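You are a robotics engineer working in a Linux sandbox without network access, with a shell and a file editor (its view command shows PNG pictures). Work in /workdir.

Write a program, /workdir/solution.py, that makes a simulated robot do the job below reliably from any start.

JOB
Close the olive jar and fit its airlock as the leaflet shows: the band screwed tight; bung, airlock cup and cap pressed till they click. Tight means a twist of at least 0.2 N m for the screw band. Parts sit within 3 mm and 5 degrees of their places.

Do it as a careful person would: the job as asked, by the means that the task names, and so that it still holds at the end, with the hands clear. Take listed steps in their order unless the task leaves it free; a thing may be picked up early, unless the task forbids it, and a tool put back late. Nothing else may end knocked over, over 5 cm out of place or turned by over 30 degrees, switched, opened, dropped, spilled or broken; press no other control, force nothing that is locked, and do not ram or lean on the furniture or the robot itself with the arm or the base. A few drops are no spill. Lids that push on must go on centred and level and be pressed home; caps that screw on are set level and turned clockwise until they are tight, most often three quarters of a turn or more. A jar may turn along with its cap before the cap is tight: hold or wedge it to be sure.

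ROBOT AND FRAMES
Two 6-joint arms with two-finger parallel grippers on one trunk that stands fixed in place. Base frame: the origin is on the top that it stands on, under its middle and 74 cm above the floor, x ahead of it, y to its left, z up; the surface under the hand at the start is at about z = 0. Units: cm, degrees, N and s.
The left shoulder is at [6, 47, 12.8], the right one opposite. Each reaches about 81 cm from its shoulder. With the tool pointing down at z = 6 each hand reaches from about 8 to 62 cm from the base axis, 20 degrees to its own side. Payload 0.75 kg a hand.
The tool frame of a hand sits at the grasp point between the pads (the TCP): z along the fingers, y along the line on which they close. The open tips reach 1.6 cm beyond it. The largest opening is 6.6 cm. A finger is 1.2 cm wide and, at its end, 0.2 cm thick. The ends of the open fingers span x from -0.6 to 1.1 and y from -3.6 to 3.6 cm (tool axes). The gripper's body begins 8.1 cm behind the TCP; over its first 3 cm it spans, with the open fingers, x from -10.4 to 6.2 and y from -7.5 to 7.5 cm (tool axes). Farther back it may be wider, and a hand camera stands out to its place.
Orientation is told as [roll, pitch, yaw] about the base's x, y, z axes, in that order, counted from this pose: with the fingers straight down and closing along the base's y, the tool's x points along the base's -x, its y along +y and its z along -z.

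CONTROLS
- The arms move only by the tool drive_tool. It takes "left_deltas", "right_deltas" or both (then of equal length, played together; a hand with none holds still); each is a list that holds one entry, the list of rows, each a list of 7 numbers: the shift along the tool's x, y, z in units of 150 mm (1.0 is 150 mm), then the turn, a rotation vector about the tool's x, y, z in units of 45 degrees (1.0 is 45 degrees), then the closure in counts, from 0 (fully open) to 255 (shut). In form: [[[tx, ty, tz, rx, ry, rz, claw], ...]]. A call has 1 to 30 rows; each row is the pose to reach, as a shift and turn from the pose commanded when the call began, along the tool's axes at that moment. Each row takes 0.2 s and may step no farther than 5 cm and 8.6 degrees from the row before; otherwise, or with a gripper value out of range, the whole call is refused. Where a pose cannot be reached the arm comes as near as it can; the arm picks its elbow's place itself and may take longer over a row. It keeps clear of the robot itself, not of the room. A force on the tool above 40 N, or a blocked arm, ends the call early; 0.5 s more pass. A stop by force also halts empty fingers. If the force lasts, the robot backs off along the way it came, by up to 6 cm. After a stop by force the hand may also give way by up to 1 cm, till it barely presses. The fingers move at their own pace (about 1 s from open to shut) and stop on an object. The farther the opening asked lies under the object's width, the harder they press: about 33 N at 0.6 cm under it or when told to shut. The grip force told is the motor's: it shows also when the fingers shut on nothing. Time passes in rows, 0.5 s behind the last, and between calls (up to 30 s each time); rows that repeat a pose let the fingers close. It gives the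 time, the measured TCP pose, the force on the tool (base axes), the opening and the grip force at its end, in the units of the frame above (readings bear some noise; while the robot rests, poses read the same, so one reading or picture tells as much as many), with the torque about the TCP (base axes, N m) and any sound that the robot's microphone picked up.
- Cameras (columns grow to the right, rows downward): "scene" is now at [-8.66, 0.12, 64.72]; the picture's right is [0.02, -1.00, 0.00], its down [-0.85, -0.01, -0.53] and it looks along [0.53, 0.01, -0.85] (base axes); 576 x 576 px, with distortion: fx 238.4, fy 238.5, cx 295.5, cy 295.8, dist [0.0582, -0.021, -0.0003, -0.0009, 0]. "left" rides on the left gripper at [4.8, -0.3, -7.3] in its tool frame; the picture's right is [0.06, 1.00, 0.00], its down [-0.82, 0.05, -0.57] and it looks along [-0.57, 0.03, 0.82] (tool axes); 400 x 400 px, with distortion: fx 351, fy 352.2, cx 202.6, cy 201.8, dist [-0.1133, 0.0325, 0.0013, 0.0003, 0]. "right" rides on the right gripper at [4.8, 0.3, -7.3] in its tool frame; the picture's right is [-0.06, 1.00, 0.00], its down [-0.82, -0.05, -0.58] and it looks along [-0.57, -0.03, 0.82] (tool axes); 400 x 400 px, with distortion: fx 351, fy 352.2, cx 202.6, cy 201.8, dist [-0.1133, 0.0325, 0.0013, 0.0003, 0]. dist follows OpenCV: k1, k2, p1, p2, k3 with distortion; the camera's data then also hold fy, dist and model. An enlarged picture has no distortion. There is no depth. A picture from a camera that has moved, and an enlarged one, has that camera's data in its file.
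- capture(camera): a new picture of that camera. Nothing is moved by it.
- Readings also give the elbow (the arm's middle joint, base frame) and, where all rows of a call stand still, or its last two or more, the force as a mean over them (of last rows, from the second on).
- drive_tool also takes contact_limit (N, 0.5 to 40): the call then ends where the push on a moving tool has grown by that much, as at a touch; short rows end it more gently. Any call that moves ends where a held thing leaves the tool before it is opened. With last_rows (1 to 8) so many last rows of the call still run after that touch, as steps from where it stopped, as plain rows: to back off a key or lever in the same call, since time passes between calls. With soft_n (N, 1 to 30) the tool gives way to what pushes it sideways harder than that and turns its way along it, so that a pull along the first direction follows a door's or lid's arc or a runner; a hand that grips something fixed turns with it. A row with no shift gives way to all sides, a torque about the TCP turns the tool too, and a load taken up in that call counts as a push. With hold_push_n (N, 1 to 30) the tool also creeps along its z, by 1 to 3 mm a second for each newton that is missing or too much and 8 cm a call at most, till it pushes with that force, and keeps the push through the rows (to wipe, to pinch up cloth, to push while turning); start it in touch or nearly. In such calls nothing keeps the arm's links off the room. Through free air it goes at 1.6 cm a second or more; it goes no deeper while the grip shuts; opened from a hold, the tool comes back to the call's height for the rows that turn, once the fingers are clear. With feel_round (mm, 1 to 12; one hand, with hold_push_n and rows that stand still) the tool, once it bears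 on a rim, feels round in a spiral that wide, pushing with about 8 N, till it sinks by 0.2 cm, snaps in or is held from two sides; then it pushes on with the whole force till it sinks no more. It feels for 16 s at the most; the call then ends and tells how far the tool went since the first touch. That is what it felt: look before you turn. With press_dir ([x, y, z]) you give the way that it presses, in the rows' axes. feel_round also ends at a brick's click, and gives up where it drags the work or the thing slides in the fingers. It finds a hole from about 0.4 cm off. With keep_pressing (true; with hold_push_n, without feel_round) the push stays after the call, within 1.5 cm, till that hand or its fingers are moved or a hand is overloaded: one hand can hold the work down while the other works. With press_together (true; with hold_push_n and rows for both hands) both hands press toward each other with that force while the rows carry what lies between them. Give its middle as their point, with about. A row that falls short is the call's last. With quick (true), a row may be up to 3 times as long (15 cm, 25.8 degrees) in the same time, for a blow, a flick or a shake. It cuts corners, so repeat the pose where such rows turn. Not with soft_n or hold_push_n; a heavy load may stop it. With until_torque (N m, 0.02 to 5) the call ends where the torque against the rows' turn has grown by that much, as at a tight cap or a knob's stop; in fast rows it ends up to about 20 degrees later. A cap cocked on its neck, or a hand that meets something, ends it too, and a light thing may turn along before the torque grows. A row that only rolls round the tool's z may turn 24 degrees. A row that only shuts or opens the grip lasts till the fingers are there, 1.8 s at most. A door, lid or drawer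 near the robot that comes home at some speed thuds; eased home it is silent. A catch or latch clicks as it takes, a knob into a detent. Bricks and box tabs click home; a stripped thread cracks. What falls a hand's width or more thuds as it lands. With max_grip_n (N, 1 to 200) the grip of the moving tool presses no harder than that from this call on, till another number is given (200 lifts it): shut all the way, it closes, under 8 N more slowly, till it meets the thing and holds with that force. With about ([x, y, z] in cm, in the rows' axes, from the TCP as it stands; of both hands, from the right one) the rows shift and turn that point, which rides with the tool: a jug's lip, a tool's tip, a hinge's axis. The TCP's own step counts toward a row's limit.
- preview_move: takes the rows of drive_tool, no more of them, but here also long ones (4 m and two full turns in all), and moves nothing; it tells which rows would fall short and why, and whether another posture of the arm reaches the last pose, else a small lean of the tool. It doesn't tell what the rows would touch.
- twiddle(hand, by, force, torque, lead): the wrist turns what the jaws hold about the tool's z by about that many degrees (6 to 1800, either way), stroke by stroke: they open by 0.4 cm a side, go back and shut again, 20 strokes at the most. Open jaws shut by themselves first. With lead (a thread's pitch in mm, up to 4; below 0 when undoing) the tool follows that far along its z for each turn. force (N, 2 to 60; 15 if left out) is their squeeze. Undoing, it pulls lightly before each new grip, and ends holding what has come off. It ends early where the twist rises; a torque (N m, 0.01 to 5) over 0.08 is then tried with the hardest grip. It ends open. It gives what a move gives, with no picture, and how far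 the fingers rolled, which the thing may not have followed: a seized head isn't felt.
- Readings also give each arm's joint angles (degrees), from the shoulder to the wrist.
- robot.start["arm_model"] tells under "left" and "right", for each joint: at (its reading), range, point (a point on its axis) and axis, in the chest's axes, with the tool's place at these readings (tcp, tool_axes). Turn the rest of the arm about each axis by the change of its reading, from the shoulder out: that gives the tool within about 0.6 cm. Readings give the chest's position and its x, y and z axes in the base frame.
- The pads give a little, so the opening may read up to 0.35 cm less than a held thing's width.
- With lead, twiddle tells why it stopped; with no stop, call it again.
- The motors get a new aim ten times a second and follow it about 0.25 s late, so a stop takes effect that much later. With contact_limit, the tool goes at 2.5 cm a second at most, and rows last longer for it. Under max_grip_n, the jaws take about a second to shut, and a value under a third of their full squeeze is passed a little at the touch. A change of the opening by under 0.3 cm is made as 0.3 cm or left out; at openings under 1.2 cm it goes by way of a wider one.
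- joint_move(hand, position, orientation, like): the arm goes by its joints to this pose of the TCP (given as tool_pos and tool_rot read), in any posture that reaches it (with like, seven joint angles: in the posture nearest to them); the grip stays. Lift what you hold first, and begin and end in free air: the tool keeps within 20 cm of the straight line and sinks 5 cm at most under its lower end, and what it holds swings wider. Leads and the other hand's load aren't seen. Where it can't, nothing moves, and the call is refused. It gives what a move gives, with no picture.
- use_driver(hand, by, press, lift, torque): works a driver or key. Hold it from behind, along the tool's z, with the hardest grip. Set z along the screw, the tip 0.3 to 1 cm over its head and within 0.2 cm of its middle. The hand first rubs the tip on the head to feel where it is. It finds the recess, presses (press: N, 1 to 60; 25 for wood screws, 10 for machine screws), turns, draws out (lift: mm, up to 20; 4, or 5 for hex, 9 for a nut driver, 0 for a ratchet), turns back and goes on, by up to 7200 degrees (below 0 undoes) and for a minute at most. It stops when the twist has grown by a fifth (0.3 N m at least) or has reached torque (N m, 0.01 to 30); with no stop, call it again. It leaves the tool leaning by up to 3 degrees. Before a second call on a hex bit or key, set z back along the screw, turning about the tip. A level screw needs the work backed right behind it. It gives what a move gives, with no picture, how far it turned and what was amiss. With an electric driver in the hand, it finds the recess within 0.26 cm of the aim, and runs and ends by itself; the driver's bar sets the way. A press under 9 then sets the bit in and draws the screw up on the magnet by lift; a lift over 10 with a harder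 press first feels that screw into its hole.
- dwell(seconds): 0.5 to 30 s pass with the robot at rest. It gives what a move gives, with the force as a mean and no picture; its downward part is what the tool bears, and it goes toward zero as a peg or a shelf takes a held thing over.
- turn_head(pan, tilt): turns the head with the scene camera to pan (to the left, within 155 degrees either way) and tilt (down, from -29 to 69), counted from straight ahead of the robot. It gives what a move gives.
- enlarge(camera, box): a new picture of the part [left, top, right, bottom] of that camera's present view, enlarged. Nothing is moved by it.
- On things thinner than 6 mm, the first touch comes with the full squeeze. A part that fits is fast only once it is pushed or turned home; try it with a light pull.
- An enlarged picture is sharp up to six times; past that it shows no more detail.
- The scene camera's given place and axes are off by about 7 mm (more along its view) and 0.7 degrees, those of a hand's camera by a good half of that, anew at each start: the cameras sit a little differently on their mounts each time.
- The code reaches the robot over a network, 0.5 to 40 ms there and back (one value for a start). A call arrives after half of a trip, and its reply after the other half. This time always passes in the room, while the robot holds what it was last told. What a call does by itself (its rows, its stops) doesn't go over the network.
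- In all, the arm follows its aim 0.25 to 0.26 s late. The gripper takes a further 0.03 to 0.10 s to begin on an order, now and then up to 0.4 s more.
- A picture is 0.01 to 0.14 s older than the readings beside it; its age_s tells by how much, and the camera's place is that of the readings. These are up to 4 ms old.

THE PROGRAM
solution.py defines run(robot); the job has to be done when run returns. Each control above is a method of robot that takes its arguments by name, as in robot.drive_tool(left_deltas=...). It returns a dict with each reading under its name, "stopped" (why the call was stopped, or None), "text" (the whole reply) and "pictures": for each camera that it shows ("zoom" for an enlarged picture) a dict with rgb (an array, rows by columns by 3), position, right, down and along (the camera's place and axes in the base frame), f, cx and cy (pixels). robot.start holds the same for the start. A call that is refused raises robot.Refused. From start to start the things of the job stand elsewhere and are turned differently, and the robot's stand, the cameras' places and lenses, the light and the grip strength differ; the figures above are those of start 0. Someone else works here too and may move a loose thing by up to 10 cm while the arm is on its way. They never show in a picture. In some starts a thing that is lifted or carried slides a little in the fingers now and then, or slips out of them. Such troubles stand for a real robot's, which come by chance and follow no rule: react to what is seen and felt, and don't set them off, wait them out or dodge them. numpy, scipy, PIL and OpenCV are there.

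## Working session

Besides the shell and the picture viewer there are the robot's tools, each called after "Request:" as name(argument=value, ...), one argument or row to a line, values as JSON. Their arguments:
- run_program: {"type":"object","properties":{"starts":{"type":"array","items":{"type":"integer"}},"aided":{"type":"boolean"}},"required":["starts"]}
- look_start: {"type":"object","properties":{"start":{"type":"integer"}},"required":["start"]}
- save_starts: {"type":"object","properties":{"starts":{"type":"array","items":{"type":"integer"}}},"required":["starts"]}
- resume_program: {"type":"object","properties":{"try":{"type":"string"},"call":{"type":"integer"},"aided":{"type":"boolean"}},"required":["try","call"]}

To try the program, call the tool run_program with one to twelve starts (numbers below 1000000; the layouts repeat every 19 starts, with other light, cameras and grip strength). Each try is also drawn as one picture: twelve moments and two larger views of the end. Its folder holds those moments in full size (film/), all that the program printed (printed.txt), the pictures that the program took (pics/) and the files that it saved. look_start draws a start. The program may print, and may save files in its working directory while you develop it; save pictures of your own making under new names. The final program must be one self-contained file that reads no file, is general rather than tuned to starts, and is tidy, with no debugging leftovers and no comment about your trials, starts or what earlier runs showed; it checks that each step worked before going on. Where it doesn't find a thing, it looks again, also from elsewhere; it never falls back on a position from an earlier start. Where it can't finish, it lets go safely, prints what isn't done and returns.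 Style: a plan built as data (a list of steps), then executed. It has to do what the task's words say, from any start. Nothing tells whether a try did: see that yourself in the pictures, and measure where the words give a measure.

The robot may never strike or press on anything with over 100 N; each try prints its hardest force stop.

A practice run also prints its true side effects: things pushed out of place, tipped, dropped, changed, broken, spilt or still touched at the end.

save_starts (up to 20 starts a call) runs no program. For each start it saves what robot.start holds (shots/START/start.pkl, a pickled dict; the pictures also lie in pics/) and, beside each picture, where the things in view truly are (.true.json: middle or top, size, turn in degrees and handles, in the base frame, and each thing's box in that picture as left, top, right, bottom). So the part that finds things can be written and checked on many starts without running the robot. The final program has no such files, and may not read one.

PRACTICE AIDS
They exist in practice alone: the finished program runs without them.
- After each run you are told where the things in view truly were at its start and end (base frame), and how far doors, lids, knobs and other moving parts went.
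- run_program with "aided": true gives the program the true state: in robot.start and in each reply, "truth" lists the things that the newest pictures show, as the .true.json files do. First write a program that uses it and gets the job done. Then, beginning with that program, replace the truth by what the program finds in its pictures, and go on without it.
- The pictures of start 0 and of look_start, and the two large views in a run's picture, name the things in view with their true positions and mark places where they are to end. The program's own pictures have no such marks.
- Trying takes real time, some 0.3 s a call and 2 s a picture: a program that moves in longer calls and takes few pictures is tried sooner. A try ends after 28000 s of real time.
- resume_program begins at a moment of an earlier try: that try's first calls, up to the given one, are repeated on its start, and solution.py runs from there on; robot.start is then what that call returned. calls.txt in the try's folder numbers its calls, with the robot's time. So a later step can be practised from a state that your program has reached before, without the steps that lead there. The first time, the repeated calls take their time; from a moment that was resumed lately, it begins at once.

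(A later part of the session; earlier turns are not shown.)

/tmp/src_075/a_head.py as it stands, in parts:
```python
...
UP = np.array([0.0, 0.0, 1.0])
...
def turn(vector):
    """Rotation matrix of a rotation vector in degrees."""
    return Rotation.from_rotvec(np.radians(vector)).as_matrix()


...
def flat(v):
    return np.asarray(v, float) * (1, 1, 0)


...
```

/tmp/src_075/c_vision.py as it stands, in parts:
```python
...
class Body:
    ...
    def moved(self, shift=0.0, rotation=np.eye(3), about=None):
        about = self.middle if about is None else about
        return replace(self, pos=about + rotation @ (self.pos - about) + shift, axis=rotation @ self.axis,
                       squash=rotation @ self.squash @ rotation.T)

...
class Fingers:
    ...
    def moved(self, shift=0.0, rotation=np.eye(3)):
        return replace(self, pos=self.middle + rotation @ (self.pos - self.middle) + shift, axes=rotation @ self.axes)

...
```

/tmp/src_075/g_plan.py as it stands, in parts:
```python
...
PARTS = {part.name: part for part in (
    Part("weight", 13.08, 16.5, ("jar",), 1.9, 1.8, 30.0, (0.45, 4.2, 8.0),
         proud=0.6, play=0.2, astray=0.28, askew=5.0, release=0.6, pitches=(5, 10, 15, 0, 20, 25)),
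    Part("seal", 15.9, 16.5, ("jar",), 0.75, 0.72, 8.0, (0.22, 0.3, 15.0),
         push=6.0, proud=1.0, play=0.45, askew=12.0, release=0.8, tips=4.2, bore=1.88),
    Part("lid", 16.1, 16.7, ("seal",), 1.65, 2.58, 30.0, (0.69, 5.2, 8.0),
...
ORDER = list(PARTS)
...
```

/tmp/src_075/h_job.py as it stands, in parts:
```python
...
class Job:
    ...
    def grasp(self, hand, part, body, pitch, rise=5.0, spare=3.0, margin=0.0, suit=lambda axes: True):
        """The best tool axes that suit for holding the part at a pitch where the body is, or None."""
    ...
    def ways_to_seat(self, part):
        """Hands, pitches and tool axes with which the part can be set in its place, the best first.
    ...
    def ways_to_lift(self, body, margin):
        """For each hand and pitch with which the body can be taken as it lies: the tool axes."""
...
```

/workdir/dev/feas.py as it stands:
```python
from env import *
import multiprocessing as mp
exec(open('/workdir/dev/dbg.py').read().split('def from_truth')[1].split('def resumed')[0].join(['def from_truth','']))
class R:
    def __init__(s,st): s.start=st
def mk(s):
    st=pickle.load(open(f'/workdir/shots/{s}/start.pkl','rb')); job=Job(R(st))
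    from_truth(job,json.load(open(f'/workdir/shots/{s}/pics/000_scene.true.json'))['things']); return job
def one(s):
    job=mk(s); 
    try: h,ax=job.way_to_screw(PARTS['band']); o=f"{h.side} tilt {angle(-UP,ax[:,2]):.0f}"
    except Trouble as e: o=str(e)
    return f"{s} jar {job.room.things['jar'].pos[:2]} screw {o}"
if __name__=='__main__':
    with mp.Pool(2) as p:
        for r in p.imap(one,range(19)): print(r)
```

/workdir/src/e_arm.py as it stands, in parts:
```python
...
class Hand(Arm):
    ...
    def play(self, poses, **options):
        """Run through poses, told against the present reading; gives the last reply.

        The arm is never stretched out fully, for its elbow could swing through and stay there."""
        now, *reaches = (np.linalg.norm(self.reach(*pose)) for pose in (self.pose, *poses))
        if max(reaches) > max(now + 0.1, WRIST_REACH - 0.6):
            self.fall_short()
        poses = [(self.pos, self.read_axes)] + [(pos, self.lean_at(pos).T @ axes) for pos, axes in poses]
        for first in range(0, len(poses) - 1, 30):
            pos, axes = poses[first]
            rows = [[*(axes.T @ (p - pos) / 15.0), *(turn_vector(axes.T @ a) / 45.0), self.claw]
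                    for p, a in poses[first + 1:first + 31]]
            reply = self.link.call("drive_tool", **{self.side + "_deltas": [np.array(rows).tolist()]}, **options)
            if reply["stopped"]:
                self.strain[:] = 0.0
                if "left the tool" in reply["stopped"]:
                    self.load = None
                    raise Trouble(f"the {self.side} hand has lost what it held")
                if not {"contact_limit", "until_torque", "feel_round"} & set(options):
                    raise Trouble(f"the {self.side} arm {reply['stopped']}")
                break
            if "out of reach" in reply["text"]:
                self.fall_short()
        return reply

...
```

View /workdir/runs/075_start314/film.png

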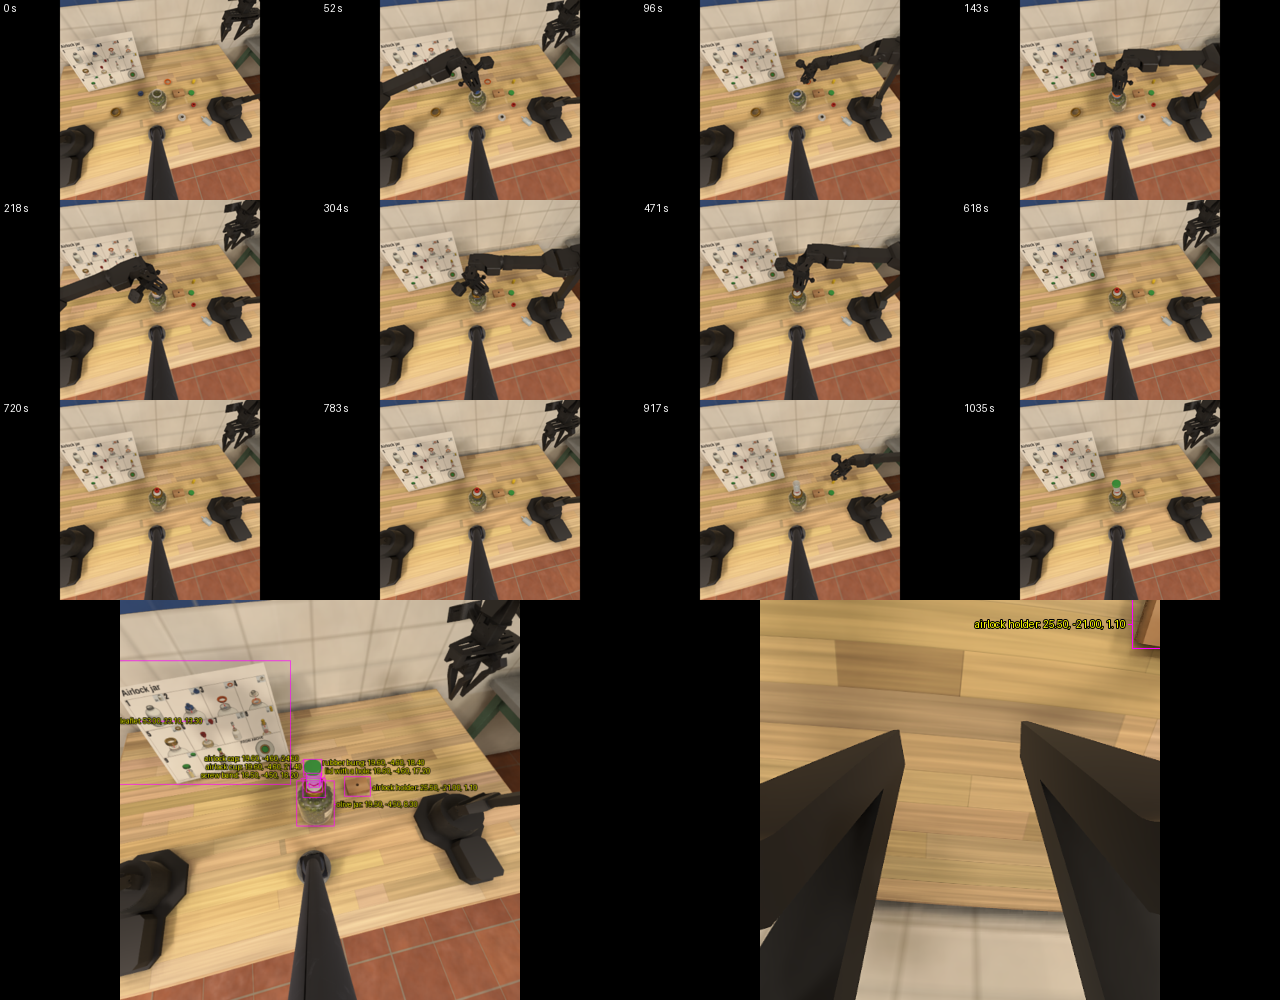

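View /workdir/runs/075_start312/film.png

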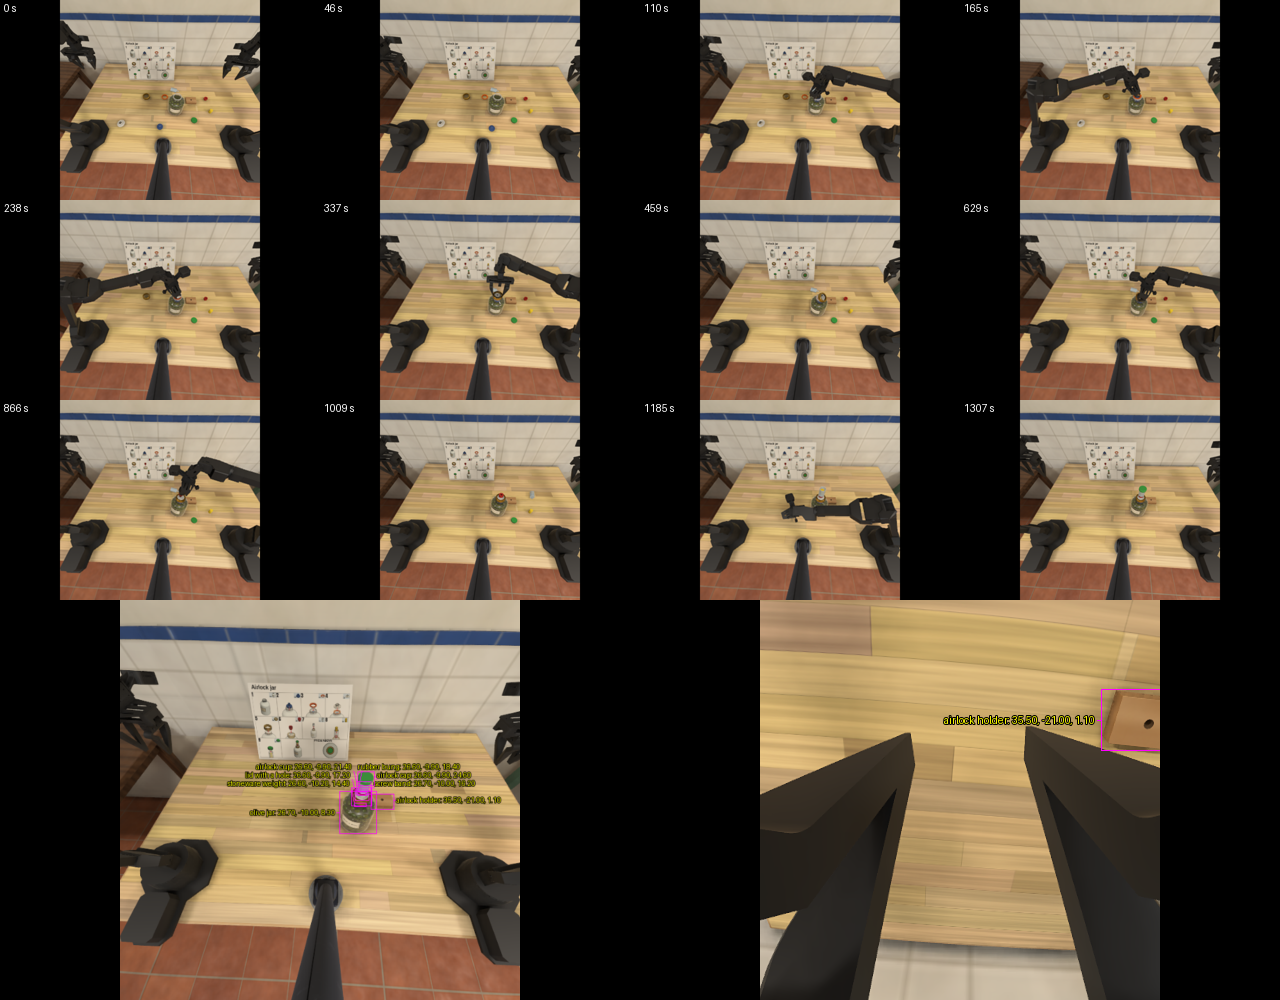

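View /workdir/runs/075_start323/film.png

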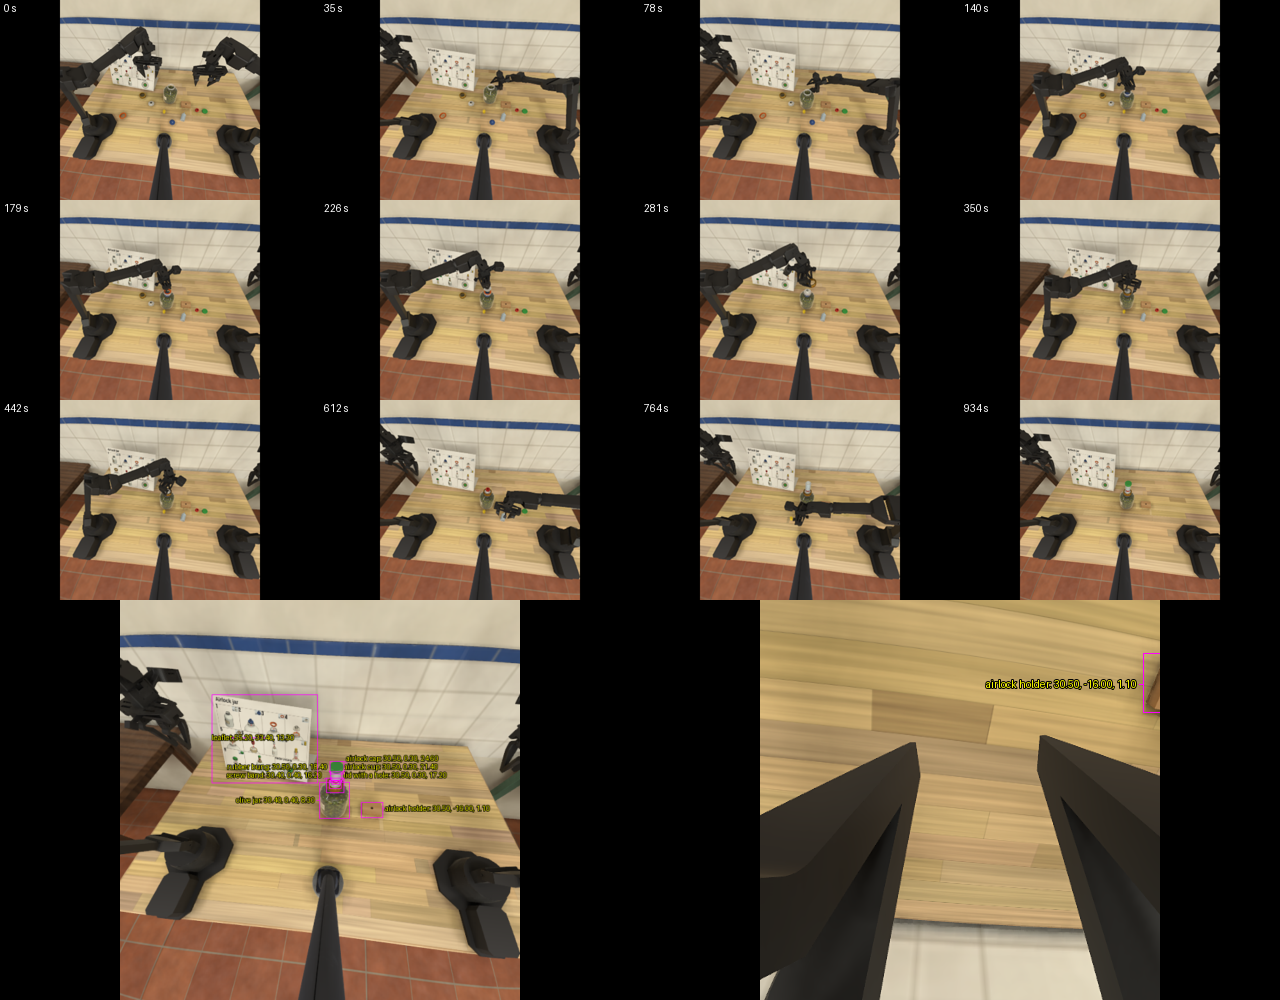

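```bash
cd /workdir/dev; python3 - <<'E'
from feas import *
job=mk(10)
for n in ORDER[:5]: del job.room.things[n]
job.room.stack_top=19.7
b=job.room.things['cup']; print(b.middle,b.axis)
p=PARTS['cup']
rng=np.random.default_rng(0)
for c in (0,1,2):
    job.hands[1].caution=c
    for k in range(4):
        bb=b.moved(flat(rng.normal(0,.7,3))*(k>0),turn(rng.normal(0,5)*UP*(k>0))); job.room.things['cup']=bb
        d=[(h.side,pi) for h,pi,_ in job.ways_to_seat(p) if job.grasp(h,p,bb,pi) is not None]
        print(c,bb.middle,'direct',d,'lift',[[(h.side[0],pi) for h,pi in job.ways_to_lift(bb,m)] for m in (0,-1.3)])
E
cd ..; awk '{print $1,$2,$4}' runs/075_start314/calls.txt | sed -n 290,400p | tr '\n' ';' | sed 's/drive_tool/d/g;s/enlarge/E/g;s/capture/C/g'
```

```text
[  1.79 -32.01   1.8 ] [-0.8 -0.6  0. ]
0 [  1.79 -32.01   1.8 ] direct [] lift [[('r', -120), ('r', 120), ('r', -125), ('r', 125), ('r', -130), ('r', 130), ('r', 135), ('r', 140)], [('r', -105), ('r', 105), ('r', -110), ('r', 110), ('r', -115), ('r', 115), ('r', -120), ('r', 120), ('r', -125), ('r', 125), ('r', -130), ('r', 130), ('r', 135), ('r', 140)]]
0 [  1.42 -31.75   1.8 ] direct [] lift [[('r', -110), ('r', 110), ('r', -115), ('r', 115), ('r', -120), ('r', 120), ('r', -125), ('r', 125), ('r', -130), ('r', 130), ('r', 135), ('r', 140)], [('r', -100), ('r', 100), ('r', -105), ('r', 105), ('r', -110), ('r', 110), ('r', -115), ('r', 115), ('r', -120), ('r', 120), ('r', -125), ('r', 125), ('r', -130), ('r', 130), ('r', 135), ('r', 140)]]
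0 [  1.3  -32.89   1.8 ] direct [] lift [[('r', -125), ('r', 125), ('r', -130), ('r', 130), ('r', 135), ('r', 140)], [('r', -115), ('r', 115), ('r', -120), ('r', 120), ('r', -125), ('r', 125), ('r', -130), ('r', 130), ('r', 135), ('r', 140)]]
0 [  0.16 -32.16   1.8 ] direct [] lift [[('r', -125), ('r', 125), ('r', -130), ('r', 130), ('r', 135), ('r', 140)], [('r', -110), ('r', 110), ('r', -115), ('r', 115), ('r', -120), ('r', 120), ('r', -125), ('r', 125), ('r', -130), ('r', 130), ('r', 135), ('r', 140)]]
1 [  1.79 -32.01   1.8 ] direct [] lift [[('r', -125), ('r', 125), ('r', -130), ('r', 130), ('r', 135), ('r', 140)], [('r', -115), ('r', 115), ('r', -120), ('r', 120), ('r', -125), ('r', 125), ('r', -130), ('r', 130), ('r', 135), ('r', 140)]]
1 [  1.7  -31.05   1.8 ] direct [] lift [[('r', -115), ('r', 115), ('r', -120), ('r', 120), ('r', -125), ('r', 125), ('r', -130), ('r', 130), ('r', 135), ('r', 140)], [('r', -105), ('r', 105), ('r', -110), ('r', 110), ('r', -115), ('r', 115), ('r', -120), ('r', 120), ('r', -125), ('r', 125), ('r', -130), ('r', 130), ('r', 135), ('r', 140)]]
1 [  2.42 -31.94   1.8 ] direct [] lift [[('r', -130), ('r', 130), ('r', 135), ('r', 140)], [('r', -120), ('r', 120), ('r', -125), ('r', 125), ('r', -130), ('r', 130), ('r', 135), ('r', 140)]]
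1 [  1.47 -31.85   1.8 ] direct [] lift [[('r', -125), ('r', 125), ('r', -130), ('r', 130), ('r', 135), ('r', 140)], [('r', -115), ('r', 115), ('r', -120), ('r', 120), ('r', -125), ('r', 125), ('r', -130), ('r', 130), ('r', 135), ('r', 140)]]
2 [  1.79 -32.01   1.8 ] direct [] lift [[('r', 135), ('r', 140)], [('r', -125), ('r', 125), ('r', -130), ('r', 130), ('r', 135), ('r', 140)]]
2 [  1.33 -32.1    1.8 ] direct [] lift [[('r', -125), ('r', 125), ('r', -130), ('r', 130), ('r', 135), ('r', 140)], [('r', -120), ('r', 120), ('r', -125), ('r', 125), ('r', -130), ('r', 130), ('r', 135), ('r', 140)]]
2 [  0.91 -30.95   1.8 ] direct [] lift [[('r', -125), ('r', 125), ('r', -130), ('r', 130), ('r', 135), ('r', 140)], [('r', -110), ('r', 110), ('r', -115), ('r', 115), ('r', -120), ('r', 120), ('r', -125), ('r', 125), ('r', -130), ('r', 130), ('r', 135), ('r', 140)]]
2 [  1.98 -32.23   1.8 ] direct [] lift [[('r', -125), ('r', -130), ('r', 130), ('r', 135), ('r', 140)], [('r', -115), ('r', 115), ('r', -120), ('r', 120), ('r', -125), ('r', 125), ('r', -130), ('r', 130), ('r', 135), ('r', 140)]]
290 569.8 d;291 569.8 E;292 573.4 C;293 578.4 d;294 579.9 d;295 580.6 d;296 581.7 d;297 588.7 d;298 590.6 d;299 590.6 C;300 590.6 E;301 590.7 E;302 590.7 E;303 604.6 C;304 604.7 E;305 604.8 E;306 604.8 E;307 617.8 C;308 617.9 E;309 617.9 E;310 618.0 E;311 629.9 C;312 629.9 E;313 630.0 E;314 630.0 E;315 630.1 E;316 630.1 E;317 630.2 E;318 638.1 d;319 638.1 C;320 642.5 d;321 646.4 d;322 646.4 C;323 652.3 d;324 656.3 d;325 656.3 C;326 662.0 d;327 662.0 E;328 664.3 C;329 665.5 d;330 666.2 d;331 667.3 d;332 670.5 d;333 670.5 C;334 670.5 E;335 670.6 E;336 670.6 E;337 681.7 C;338 681.8 E;339 681.8 E;340 681.9 E;341 681.9 E;342 682.0 E;343 682.0 E;344 690.1 d;345 690.1 C;346 694.3 d;347 698.5 d;348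 698.5 C;349 703.3 d;350 707.3 d;351 707.3 C;352 712.4 d;353 715.9 d;354 715.9 C;355 719.9 d;356 723.2 d;357 723.2 C;358 727.9 d;359 731.4 d;360 731.4 C;361 734.6 d;362 738.1 d;363 738.1 C;364 742.1 d;365 745.2 d;366 745.2 C;367 748.0 d;368 750.9 d;369 750.9 C;370 752.6 d;371 753.3 d;372 754.5 d;373 756.9 d;374 756.9 C;375 756.9 E;376 756.9 E;377 757.0 E;378 770.2 C;379 770.2 E;380 770.3 E;381 770.4 E;382 783.5 C;383 783.5 E;384 783.6 E;385 783.6 E;386 803.4 d;387 805.1 d;388 805.1 E;389 810.9 d;390 810.9 E;391 812.8 d;392 812.8 E;393 814.9 d;394 817.2 d;395 818.5 d;396 818.5 E;397 823.9 d;398 825.6 d;399 827.6 d;400 828.8 d;
```

```bash
cd /workdir; awk '$2>280 && $2<470 {print $1,$2,$4}' runs/075_start312/calls.txt | tr '\n' ';' | sed 's/drive_tool/d/g;s/enlarge/E/g;s/capture/C/g'; cat dev/mont.py
```

```text
138 280.2 d;139 282.3 d;140 283.4 d;141 284.9 d;142 291.1 d;143 298.6 d;144 302.2 d;145 302.2 E;146 305.1 d;147 305.1 E;148 307.7 d;149 307.8 E;150 309.3 d;151 310.4 d;152 311.7 d;153 311.7 E;154 319.6 d;155 324.3 d;156 324.3 E;157 327.4 d;158 329.4 d;159 329.4 E;160 332.3 d;161 334.4 d;162 336.5 d;163 338.6 d;164 340.8 d;165 342.9 d;166 342.9 E;167 345.9 d;168 346.0 E;169 348.5 d;170 348.5 E;171 350.2 d;172 367.6 d;173 367.6 E;174 373.4 d;175 375.5 d;176 377.6 d;177 377.6 E;178 380.7 d;179 382.9 d;180 385.0 d;181 387.1 d;182 389.2 d;183 391.3 d;184 391.4 E;185 394.4 d;186 394.4 E;187 399.9 d;188 399.9 E;189 401.4 d;190 402.6 d;191 403.9 d;192 406.0 d;193 406.0 E;194 412.3 d;195 412.3 E;196 413.6 d;197 415.3 d;198 417.0 d;199 417.0 E;200 419.5 d;201 419.5 E;202 422.1 d;203 423.2 d;204 424.7 d;205 432.8 d;206 433.7 d;207 434.8 d;208 436.2 d;209 439.7 d;210 441.4 d;211 443.3 d;212 445.2 d;213 447.2 d;214 449.1 d;215 451.0 d;216 451.0 E;217 452.4 d;218 453.1 d;219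 454.2 d;220 459.2 d;221 459.2 C;222 459.3 E;223 459.4 E;224 459.5 E;import cv2,numpy as np
def mont(ims,cols,size=None,path='/workdir/m1.png',labels=None,rgb=True):
    out=[]
    for i,im in enumerate(ims):
        im=np.ascontiguousarray(im[...,::-1] if rgb else im).astype(np.uint8)
        if size: im=cv2.resize(im,(size,size),interpolation=cv2.INTER_AREA if size<im.shape[0] else cv2.INTER_CUBIC)
        if labels: cv2.putText(im,str(labels[i]),(4,16),0,0.5,(0,0,0),3); cv2.putText(im,str(labels[i]),(4,16),0,0.5,(255,255,255),1)
        out.append(im)
    while len(out)%cols: out.append(np.zeros_like(out[0]))
    cv2.imwrite(path,np.vstack([np.hstack(out[i:i+cols]) for i in range(0,len(out),cols)]))
```

```bash
cd /workdir && cmp solution.py /tmp/final_075.py && echo same && wc -l solution.py src/*.py && ls runs | tail -15
```

```text
same
  1947 solution.py
    73 src/a_head.py
    48 src/b_parts.py
   467 src/c_vision.py
   136 src/d_chart.py
   364 src/e_arm.py
   103 src/f_room.py
    87 src/g_plan.py
   669 src/h_job.py
  3894 total
074_start113
074_start117
074_start146
075_start312
075_start313
075_start314
075_start315
075_start316
075_start317
075_start318
075_start319
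075_start320
075_start321
075_start322
075_start323
```

```bash
cd /workdir && cat runs/075_start314/printed.txt | head -80; echo ------; cat runs/075_start312/printed.txt | head -60
```

```text
put cup: the right arm does not reach its goal
put cup: no hand can get at the cup
put cup: no hand can get at the cup
put cup: the cup is not where it was expected
put cup: the cup is nowhere to be seen
put cup: no hand can get at the cup
put cup: no hand can get at the cup
done
------
put weight: the weight is not where it was expected
screw band: the band is not where it was expected
put cup: the right hand has lost what it held
put cap: the cap does not go into its place
done
```

```bash
cd /workdir && cat src/a_head.py src/b_parts.py src/d_chart.py src/f_room.py src/g_plan.py
```

```text
"""Close the olive jar and fit its airlock, in the order of the leaflet.

Every part is a surface of revolution.  Its pose is found by fitting the edges of its model to a
picture.  The hand's camera sees the held part and its seat at once, so the errors of the arm's
readings drop out of the alignment.  Units: cm, degrees, N.
"""
from contextlib import suppress
from copy import copy
from dataclasses import dataclass, field, replace
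from functools import partial
from itertools import chain, product

import cv2
import numpy as np
from scipy.ndimage import map_coordinates
from scipy.spatial.transform import Rotation

UP = np.array([0.0, 0.0, 1.0])


# ---------------------------------------------------------------- geometry

def unit(v):
    v = np.asarray(v, float)
    return v / np.maximum(np.linalg.norm(v, axis=-1, keepdims=True), 1e-12)


def turn(vector):
    """Rotation matrix of a rotation vector in degrees."""
    return Rotation.from_rotvec(np.radians(vector)).as_matrix()


def turn_vector(matrix):
    return np.degrees(Rotation.from_matrix(matrix).as_rotvec())


def angle(a, b):
    return float(np.degrees(np.arctan2(np.linalg.norm(np.cross(a, b)), np.dot(a, b))))


def swing(a, b):
    """Smallest rotation vector that takes direction a to direction b."""
    return unit(np.cross(a, b)) * angle(a, b)


def heading(degrees):
    return np.array([np.cos(np.radians(degrees)), np.sin(np.radians(degrees)), 0.0])


def slanted(slant, azimuth):
    """The direction so many degrees from upright, towards an azimuth."""
    return np.cos(np.radians(slant)) * UP + np.sin(np.radians(slant)) * heading(azimuth)


def bearing(v):
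    return float(np.degrees(np.arctan2(v[1], v[0])))


def flat(v):
    return np.asarray(v, float) * (1, 1, 0)


def sideways(v):
    return float(np.hypot(v[0], v[1]))


def spread(points, reach):
    return np.vstack([points + step for step in np.vstack([np.eye(3), -np.eye(3)]) * reach])


def ramp(x, low, high):
    return np.clip((x - low) / (high - low), 0.0, 1.0)

# ---------------------------------------------------------------- the parts

@dataclass(frozen=True)
class Shape:
    """A part as it looks."""
    profile: tuple              # closed and counter-clockwise, as (radius, height)
    tint: tuple                 # logs against the table: red over green, blue over green, least brightness
    rests: tuple = (0,)         # slants of its axis with which it can rest on a level top, the usual one first
    ovals: tuple = (0.0,)       # shares of its width by which it may give in a grip

    @property
    def radius(self):
        return max(r for r, _ in self.profile)

    @property
    def height(self):
        return max(z for _, z in self.profile)

    def foot_height(self, slant):
        """How high its foot is when it touches a level top at that slant."""
        return max(r * np.sin(np.radians(slant)) - z * np.cos(np.radians(slant)) for r, z in self.profile)


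SHAPES = {
    "glass": Shape(((0, 0), (5.3, 0), (5.75, 0.5), (5.75, 11.3), (4.9, 12.9), (2.6, 14.2), (2.6, 16.5), (0, 16.5)),
                   (-0.13, 0.1, -1.6)),
    "jar": Shape(((2.27, 16.49), (2.6, 16.49), (2.6, 16.5), (2.27, 16.5)), (-0.13, 0.33, -0.35)),
    "weight": Shape(((0, 0), (1.95, 0), (2.1, 0.15), (2.1, 0.9), (0.7, 0.9), (0.7, 1.7), (0.9, 1.86), (0.9, 2.5),
                     (0.75, 2.65), (0, 2.65)),
                    (-0.42, 0.76, -1.6), (0, 127, 180)),
    "seal": Shape(((1.88, 0), (2.08, 0), (2.18, 0.1), (2.18, 0.6), (2.6, 0.6), (2.6, 0.8), (1.88, 0.8)),
                  (0.55, -0.55, -1.6), (0, 180)),
    "lid": Shape(((0.95, 0), (1.7, 0), (1.82, 0.12), (1.82, 0.6), (2.6, 0.6), (2.6, 0.78), (1.29, 0.78), (1.29, 2.2),
                  (1.05, 2.2), (0.95, 2.1)),
                 (-0.13, 0.28, -1.6), (0, 133, 180)),
    "band": Shape(((2.72, 0), (3.0, 0), (3.0, 1.68), (2.88, 1.8), (2.2, 1.8), (2.2, 1.61), (2.72, 1.61)),
                  (0.18, -0.8, -1.6), (0, 90, 180)),
    "bung": Shape(((0.48, 0), (0.8, 0), (0.92, 0.2), (0.92, 1.2), (1.4, 1.2), (1.4, 2.5), (1.3, 2.6), (0.615, 2.6),
                   (0.48, 2.465)),
                  (1.05, 0.0, -1.6), (0, 64, 90, 180), (0.0, 0.07, 0.14, 0.2, 0.26, 0.31)),
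    "cup": Shape(((0, 0), (0.32, 0), (0.44, 0.12), (0.44, 1.8), (1.72, 1.8), (1.8, 1.88), (1.8, 7.02), (1.67, 7.02),
                  (1.61, 6.96), (1.61, 2.0), (0, 2.0)),
                 (-0.21, 0.35, -1.6), (90, 180)),
    "float": Shape(((0.945, 0), (1.1, 0), (1.1, 3.27), (0.97, 3.4), (0, 3.4), (0, 3.2), (0.945, 3.2)),
                   (0.01, -0.98, -1.6), (0, 90, 180)),
    "cap": Shape(((1.85, 0), (2.09, 0), (2.09, 1.13), (2.02, 1.2), (0, 1.2), (0, 1.0), (1.85, 1.0)),
                 (-0.98, -0.45, -1.6), (0, 90, 180)),
}


# ---------------------------------------------------------------- finding things on the table

CELL = 0.25
TABLE = np.stack(np.meshgrid(np.arange(-14, 72, CELL), np.arange(-74, 74, CELL), 0.0, indexing="ij"), -1)[:, :, 0]
LEAFLET_WIDTH, LEAFLET_DEPTH, LEAFLET_HEIGHT = 42.0, 19.5, 27.0


def reshaped(mask, operation, radius):
    kernel = cv2.getStructuringElement(cv2.MORPH_ELLIPSE, (2 * int(radius / CELL) + 1,) * 2)
    return cv2.morphologyEx(mask.astype(np.uint8), operation, kernel) > 0


def patches(mask, least, most=np.inf):
    """The connected patches of a mask whose area lies in that range, the largest first."""
    labels = cv2.connectedComponents(mask.astype(np.uint8))[1]
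    areas = np.bincount(labels.ravel()) * CELL ** 2
    return [labels == k for k in np.argsort(-areas) if k and least < areas[k] < most]


def spanned(mask):
    """The convex hull of a mask."""
    filled = np.zeros(mask.shape, np.uint8)
    if mask.any():
        cv2.fillConvexPoly(filled, cv2.convexHull(cv2.findNonZero(mask.astype(np.uint8))), 1)
    return filled > 0


class Chart:
    """The table top as one view shows it; bulk is what is neither wood nor small enough to be a part."""

    def __init__(self, view):
        self.view = view
        pixels = view.project(TABLE).astype(np.float32)
        self.seen = view.inside(pixels, 2) & ((TABLE - view.eye) @ view.axes[:, 2] > 5.0)
        self.logs = cv2.remap(view.logs(1.0), pixels, None, cv2.INTER_LINEAR)
        self.red, self.blue, self.light = np.moveaxis(view.tones(self.logs), -1, 0)
        wood = self.seen & (np.abs(self.red) < 0.16) & (np.abs(self.blue) < 0.18) & (self.light > -0.5)
        self.wood = np.any(patches(reshaped(wood, cv2.MORPH_OPEN, 0.5), 60.0) + [np.zeros_like(wood)], axis=0)
        self.bulk = reshaped(~self.wood, cv2.MORPH_OPEN, 4.0)

    def lifted(self, point, height):
        """Where the view's ray to a point has that height."""
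        eye = self.view.eye
        return eye + (point - eye) * (height - eye[2]) / (point[2] - eye[2])

    def resting(self, name, slant, azimuth, point):
        """The part resting on the table with its middle in the direction of a point."""
        body = Body(((name, 0.0),), SHAPES[name].foot_height(slant) * UP, slanted(slant, azimuth))
        return body.moved(self.lifted(point, body.middle[2]) - body.middle)

    def identify(self, name, patch):
        """The attitude and place in which the part explains a patch best; its support tells how well."""
        point, near = TABLE[patch].mean(0), reshaped(patch, cv2.MORPH_DILATE, 3.0) & self.seen
        view = self.view.around(spread(self.lifted(point, 1.5)[None], 7.5))

        def overlap(body):
            covered = body.cast(view.eye, unit(TABLE[near] - view.eye))[1] >= 0
            return (covered & patch[near]).sum() / (covered | patch[near]).sum()

        found, close = [], view.eye[2] < 25.0
        for slant in SHAPES[name].rests:
            lying = bool(slant % 180)
            guesses = [self.resting(name, slant, azimuth, point) for azimuth in range(0, 360, 30 if lying else 360)]
            for guess in sorted(guesses, key=overlap, reverse=True)[:12 if close else 4]:
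                if overlap(guess) > 0.3 and not any(body.support > 0.85 and body.detail > 0.55 for body in found):
                    body = fit(view, guess, 1.2, 1.0, 10.0 if lying else 3.0 if close else 1.0)
                    found.append(replace(self.resting(name, slant, bearing(body.axis), body.middle), detail=body.detail,
                                         support=(body.support + overlap(body)) / 2 - 0.06 * guess.upset))
        return max(found, key=lambda body: body.credit, default=None)

    def parts(self, names, room):
        """All that may be one of the named parts, leaving out the jar's neck and what is on it."""
        free = ~self.bulk
        for height in np.linspace(14.5, room.stack_top, 10):
            middle = self.lifted(room.things["jar"].at(height), 0.0)
            free &= np.linalg.norm(TABLE - middle, axis=2) > 2.6 * self.view.eye[2] / (self.view.eye[2] - height)
        found = []
        for name in names:
            like = (self.view.likeness(self.logs, SHAPES[name].tint) > 0.5) & free
            like = reshaped(like, cv2.MORPH_CLOSE, 0.5)
            found += [self.identify(name, patch) for patch in patches(like, 3.0, 60.0)[:3]]
        return [body for body in found if body and body.support > 0.68 and room.plausible(body)]

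    def jars(self, known):
        """All that may be the jar: the outline of its glass round a patch of dark olives or a known place."""
        green = self.seen & (np.abs(self.blue) < 0.25) & (np.abs(self.red + 0.13) < 0.17)
        places, found = list(known), []
        for dark in (-0.55, -0.35):
            olives = reshaped(reshaped(green & (self.light < dark), cv2.MORPH_CLOSE, 1.0), cv2.MORPH_OPEN, 3.0)
            places += [flat(self.lifted(TABLE[patch].mean(0), 9.0)) for patch in patches(olives, 50.0, 400.0)
                       if np.median(self.light[patch]) > -1.2 and np.median(self.red[patch]) < -0.04]
        for place in places:
            guess = Body((("glass", 0.0),), place)
            shown = self.view.inside(self.view.project(guess.hull())).mean()
            if shown > 0.7:
                glass = fit(self.view.around(spread(guess.hull(), 5.0)), guess, 3.5, 1.5, 0.1)
                foot = flat(self.lifted(glass.at(16.5), 16.5))
                found.append(Body((("jar", 0.0),), foot, support=shown * glass.support))
        return [jar for jar in found if jar.support > 0.55]

    def holder(self):
        """The wooden block, told by its dark hole, as a column."""
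        for patch in patches(self.seen & (self.light < -0.6), 0.3, 3.0):
            ring = reshaped(patch, cv2.MORPH_DILATE, 1.75) & ~reshaped(patch, cv2.MORPH_DILATE, 0.75)
            if self.wood[ring].mean() > 0.85 and np.median(self.red[ring]) > 0.03:
                return [(*self.lifted(TABLE[patch].mean(0), 2.2)[:2], 4.6, 2.2)]
        return []

    def leaflet(self):
        """The tent of white card behind the edge that faces the robot, as columns.

        Its corners show rounded off, and an end may be hidden unless bare wood lies beyond it."""
        paper = self.bulk & self.seen & (self.blue > 0.12) & ((self.light > -0.35) | (self.logs[..., 0] > 5.4))
        paper &= spanned(self.wood)
        for patch in patches(reshaped(reshaped(paper, cv2.MORPH_CLOSE, 2.0), cv2.MORPH_OPEN, 3.0), 100.0)[:1]:
            hull = cv2.approxPolyDP(cv2.convexHull(np.float32(TABLE[patch][:, :2])), 1.0, True)[:, 0]
            corners = np.column_stack([hull, np.zeros(len(hull))])
            left, right = max(zip(corners, np.roll(corners, -1, 0)), key=lambda ends: ends[0][1] - ends[1][1])
            along, missing = unit(right - left), max(LEAFLET_WIDTH - sideways(right - left), 6.0)
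            bare = self.wood[np.linalg.norm(TABLE - right - 7.0 * along, axis=2) < 2.5].sum() * CELL ** 2 > 17.5
            return [(*(foot + share * LEAFLET_DEPTH * np.cross(UP, along))[:2], 1.5,
                     LEAFLET_HEIGHT * min(1.15 - abs(2 * share - 1), 1.0))
                    for foot in np.linspace(left - missing * along, right + (6.0 if bare else missing) * along, 22)
                    for share in np.linspace(0.02, 0.98, 7)]
        return []


def sorted_out(candidates):
    """The best candidate for each part, no two of them in one place."""
    things = {}
    for body in sorted(candidates, key=lambda body: -body.support):
        if all(np.linalg.norm(body.middle - other.middle) > 2.5 for other in things.values()):
            things.setdefault(body.name, body)
    return things

# ---------------------------------------------------------------- the room

def block(*spans):
    """Points that fill a box."""
    lines = [np.linspace(low, high, int((high - low) / 3.0) + 2) for low, high in spans]
    return np.stack(np.meshgrid(*lines), -1).reshape(-1, 3)


GRIPPER_BODY = np.vstack([block((-3.5, 3.5), (-7.5, 7.5), (-13.5, -8.1)), block((-10.4, -4), (-2.5, 2.5), (-13, -8.1)),
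                          block((3, 6.4), (-1.6, 1.6), (-11, -6.5)), block((-3, 3), (-3.5, 3.5), (-23, -15))])
SAFE = 2.2


class Room:
    """What stands on the table; obstacles are upright columns, as rows of x, y, radius and top."""

    def __init__(self, hands):
        self.things, self.fixtures, self.stack_top = {}, np.zeros((0, 4)), SHAPES["jar"].height
        self.in_vain = []               # where hands have gone for a part since one was last taken
        self.robot = np.array([(0, 0, 6, 3), (0, 0, 2.8, 70)]
                              + [(*hand.shoulder[:2], *size) for hand in hands for size in ((10, 2), (8, 20))])

    def on_table(self, point, radius):
        """Whether a thing of that radius can stand there."""
        apart = np.linalg.norm(self.robot[:, :2] - point[:2], axis=1) - self.robot[:, 2]
        return bool(apart.min() > radius and -8.0 < point[0] < 66.0 and abs(point[1]) < 68.0)

    def plausible(self, body):
        """Whether a part can lie there: on the table, and not where hands have gone for it in vain again and again."""
        visits = sum(sideways(body.middle - place) < 2.0 for place in self.in_vain)
        return self.on_table(body.middle, -2.0) and visits < 3

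    def columns(self, without, caution):
        rows = []
        for name, body in self.things.items():
            if name in without:
                continue
            if name == "jar":
                rows += [(*body.pos[:2], *size) for size in ((5.75, 12.5), (4.6, 14.2), (3.0, self.stack_top))]
            else:
                low, high = body.span
                top = np.ptp(body.hull()[:, 2]) if body.loose else body.hull()[:, 2].max()
                rows += [(*body.at(z)[:2], body.radius, top) for z in (low + 0.5, (low + high) / 2, high - 0.5)]
        return np.vstack([self.robot + (0, 0, caution, 0), self.fixtures, np.reshape(rows, (-1, 4))])

    def gaps(self, points, without=(), caution=0.0):
        """The distance from each point to the nearest obstacle."""
        columns = self.columns(without, caution)
        aside = np.linalg.norm(points[:, None, :2] - columns[:, :2], axis=2) - columns[:, 2]
        above = points[:, 2:] - columns[:, 3]
        return np.where((aside > 0) & (above > 0), np.hypot(aside, above), np.maximum(aside, above)).min(1)

    def clearance(self, hand, pose, opening=FULL_OPENING, touched=(), load=None, sag=0.0, margin=0.0):
        """How freely the arm stands at a pose, SAFE being just enough; the fingers may touch some things."""
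        q = hand.inverse(*pose)
        if q is None:
            return -np.inf
        elbow, wrist = hand.chain(q)[:2]
        pose = (pose[0] - sag * UP, pose[1])
        body = pose[0] + GRIPPER_BODY @ pose[1].T
        fingers = Fingers(*pose, opening)
        ends = [fingers.corner(side, x, 1, back) for side in (1, -1) for x in (1, -1) for back in (0, 1.5, 3, 5, 7)]
        if load is not None:
            ends += list(pose[0] + load.hull() @ pose[1].T)
        things = min(self.gaps(body, (), hand.caution).min(), self.gaps(np.array(ends), touched).min() + 1.5,
                     self.gaps(np.linspace(elbow, wrist, 8)).min() - 3.5)
        return min(things - margin, 2 * body[:, 2].min() - 0.6)

    def route(self, hand, goal):
        """A free way for the hand: up, over by its joints, if need be drawn in to its shoulder, and down."""
        def freedom(poses, sag=0.0):
            return min(self.clearance(hand, pose, hand.opening, load=hand.load, sag=sag) for pose in poses)

        best, most = None, -np.inf
        for drawn, level in product((0.0, 7.0), (10.0, 16.0, 22.0, 27.0, 32.0, 37.0)):
            ends = [hand.reaching(pos + max(level - pos[2], 0.0) * UP, axes) for pos, axes in (hand.pose, goal)]
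            via = [(pos + drawn * unit(flat(hand.shoulder - pos)), axes) for pos, axes in ends]
            stops = [hand.inverse(*pose) for pose in (ends[0], *via, ends[1])]
            if any(q is None for q in stops):
                continue
            joints = np.vstack([np.linspace(a, b, int(max(abs(b - a)) / 1.5) + 2) for a, b in zip(stops, stops[1:])])
            over = [ends[0], *thinned([hand.forward(q) for q in joints]), ends[1]]
            up, down = line(hand.pose, ends[0], 3.0), line(ends[1], goal, 3.0)
            rising = freedom(up)
            free = min(freedom(over, 3.5), freedom(down), SAFE if rising >= freedom([hand.pose]) - 0.3 else rising)
            if free > most + 0.1 * drawn:
                best, most = up + over + down, free
            if most > SAFE - 0.5:
                break
        if most < 0.0:
            raise Trouble(f"there is no free way for the {hand.side} arm")
        return best


def thinned(poses):
    """As few of the poses as the robot's longest step allows."""
    kept = [poses[0]]
    for pose, (pos, axes) in zip(poses[1:], poses[2:]):
        if np.linalg.norm(pos - kept[-1][0]) > 4.2 or np.linalg.norm(turn_vector(axes @ kept[-1][1].T)) > 8.0:
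            kept.append(pose)
    return kept[1:] + poses[-1:]



# ---------------------------------------------------------------- the plan

@dataclass(frozen=True)
class Part:
    """How a part is held and where it belongs."""
    name: str
    seat: float                 # height of its foot above the jar's when it is home
    entry: float                # the same where it first meets what lies below
    sits_on: tuple              # what the camera aims by; it goes into or over the last of them
    pinch: float                # where the pads take it, above its foot
    width: float                # how wide it is there
    force: float                # the grip
    upset: tuple                # pinch, width and grip when it has fallen over
    push: float = 0.0           # the push with which it is set in
    feel: float = 0.0           # how many mm wide the hand feels round if it catches on a rim
    short: float = 0.0          # how far above its seat the hand stops
    proud: float = 0.4          # how high it may still stand when it is let go
    play: float = 0.4           # how far off the axis it may be then
    astray: float = 0.45        # how far off the axis it may be once it is let go
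    askew: float = 8.0          # how far from upright it may be then
    release: float = 1.0        # how far the fingers open to let it go
    tips: float = 0.0           # the opening with which the finger tips press on its top
    bore: float = 0.0           # its inner radius, if it is held by its wall
    bite: float = 0.4           # how far the finger tips pass the pinch
    past: tuple = (0.5, 3.3, 11.0)      # where in the tool's frame the camera sees the jar's top past it
    look: tuple = (1.6, 0.0)            # how far above its entry and how far back it waits for a close look
    hover: float = 0.45                 # how far above its entry it is brought into line
    pitches: tuple = (15, 20, 25, 30, 10, 5, 0)     # angles between its axis and the tool, the best first

    @property
    def top(self):
        return self.seat + SHAPES[self.name].height

    @property
    def aside(self):
        """The pinch's distance from its axis."""
        return self.bore and self.bore + self.width / 2

    def suiting(self, body):
        """The hold for the way the body lies."""
        return replace(self, **dict(zip(("pinch", "width", "force"), self.upset))) if body.upset else self

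    def gape(self, body):
        """How far the fingers open to take the body: only a little where it lies down in something."""
        sunk = not body.loose and body.at(self.pinch)[2] < self.entry
        return min(self.width + (self.release if sunk else 2.2), FULL_OPENING)

    def pose(self, body, axes, clear=0.0):
        """The TCP's pose for holding the body, raised by clear."""
        pinch = body.at(self.pinch) + self.aside * axes[:, 1]
        return pinch - (FINGER_TIP - self.bite) * axes[:, 2] + clear * UP, axes


PARTS = {part.name: part for part in (
    Part("weight", 13.08, 16.5, ("jar",), 1.9, 1.8, 30.0, (0.45, 4.2, 8.0),
         proud=0.6, play=0.2, astray=0.28, askew=5.0, release=0.6, pitches=(5, 10, 15, 0, 20, 25)),
    Part("seal", 15.9, 16.5, ("jar",), 0.75, 0.72, 8.0, (0.22, 0.3, 15.0),
         push=6.0, proud=1.0, play=0.45, askew=12.0, release=0.8, tips=4.2, bore=1.88),
    Part("lid", 16.1, 16.7, ("seal",), 1.65, 2.58, 30.0, (0.69, 5.2, 8.0),
         push=4.0, feel=2.0, proud=0.15, play=0.3, askew=3.5),
    Part("band", 15.27, 16.9, ("seal", "lid"), 0.85, 6.0, 30.0, (0.45, 6.0, 15.0),
         feel=3.0, short=0.65, proud=0.92, play=0.3, askew=5.0, past=(-3.0, 0.0, 6.5),
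         pitches=(5, 0, 10, -10, -15, -20, 15, 20, 25)),
    Part("bung", 17.1, 18.3, ("band", "lid"), 1.9, 2.8, 30.0, (1.7, 2.8, 8.0),
         feel=4.0, short=0.55, proud=0.85, askew=12.0, tips=1.7),
    Part("cup", 17.9, 19.7, ("bung",), 2.45, 3.6, 15.0, (2.6, 3.6, 8.0),
         short=0.1, proud=1.2, play=0.7, astray=0.9, release=1.5, tips=3.15, bite=0.8,
         past=(-1.0, 4.5, 11.0), look=(0.6, 2.0), pitches=(55, 60)),
    Part("float", 20.35, 24.9, ("bung", "cup"), 3.1, 2.2, 8.0, (2.0, 2.2, 8.0),
         short=2.15, proud=2.8, play=0.13, astray=0.8, release=0.4),
    Part("cap", 23.98, 24.9, ("bung", "cup"), 0.8, 4.18, 8.0, (0.3, 4.18, 8.0),
         push=3.0, proud=0.7, tips=2.5, hover=1.25),
)}
ORDER = list(PARTS)

PLAN = [
    ("put", "weight"),
    ("put", "seal"), ("flatten", "seal"),
    ("put", "lid"),
    ("put", "band"), ("screw", "band"),
    ("put", "bung"), ("click", "bung"),
    ("put", "cup"), ("click", "cup"),
    ("put", "float"), ("centre", "float"),
    ("put", "cap"), ("click", "cap"),
]
```

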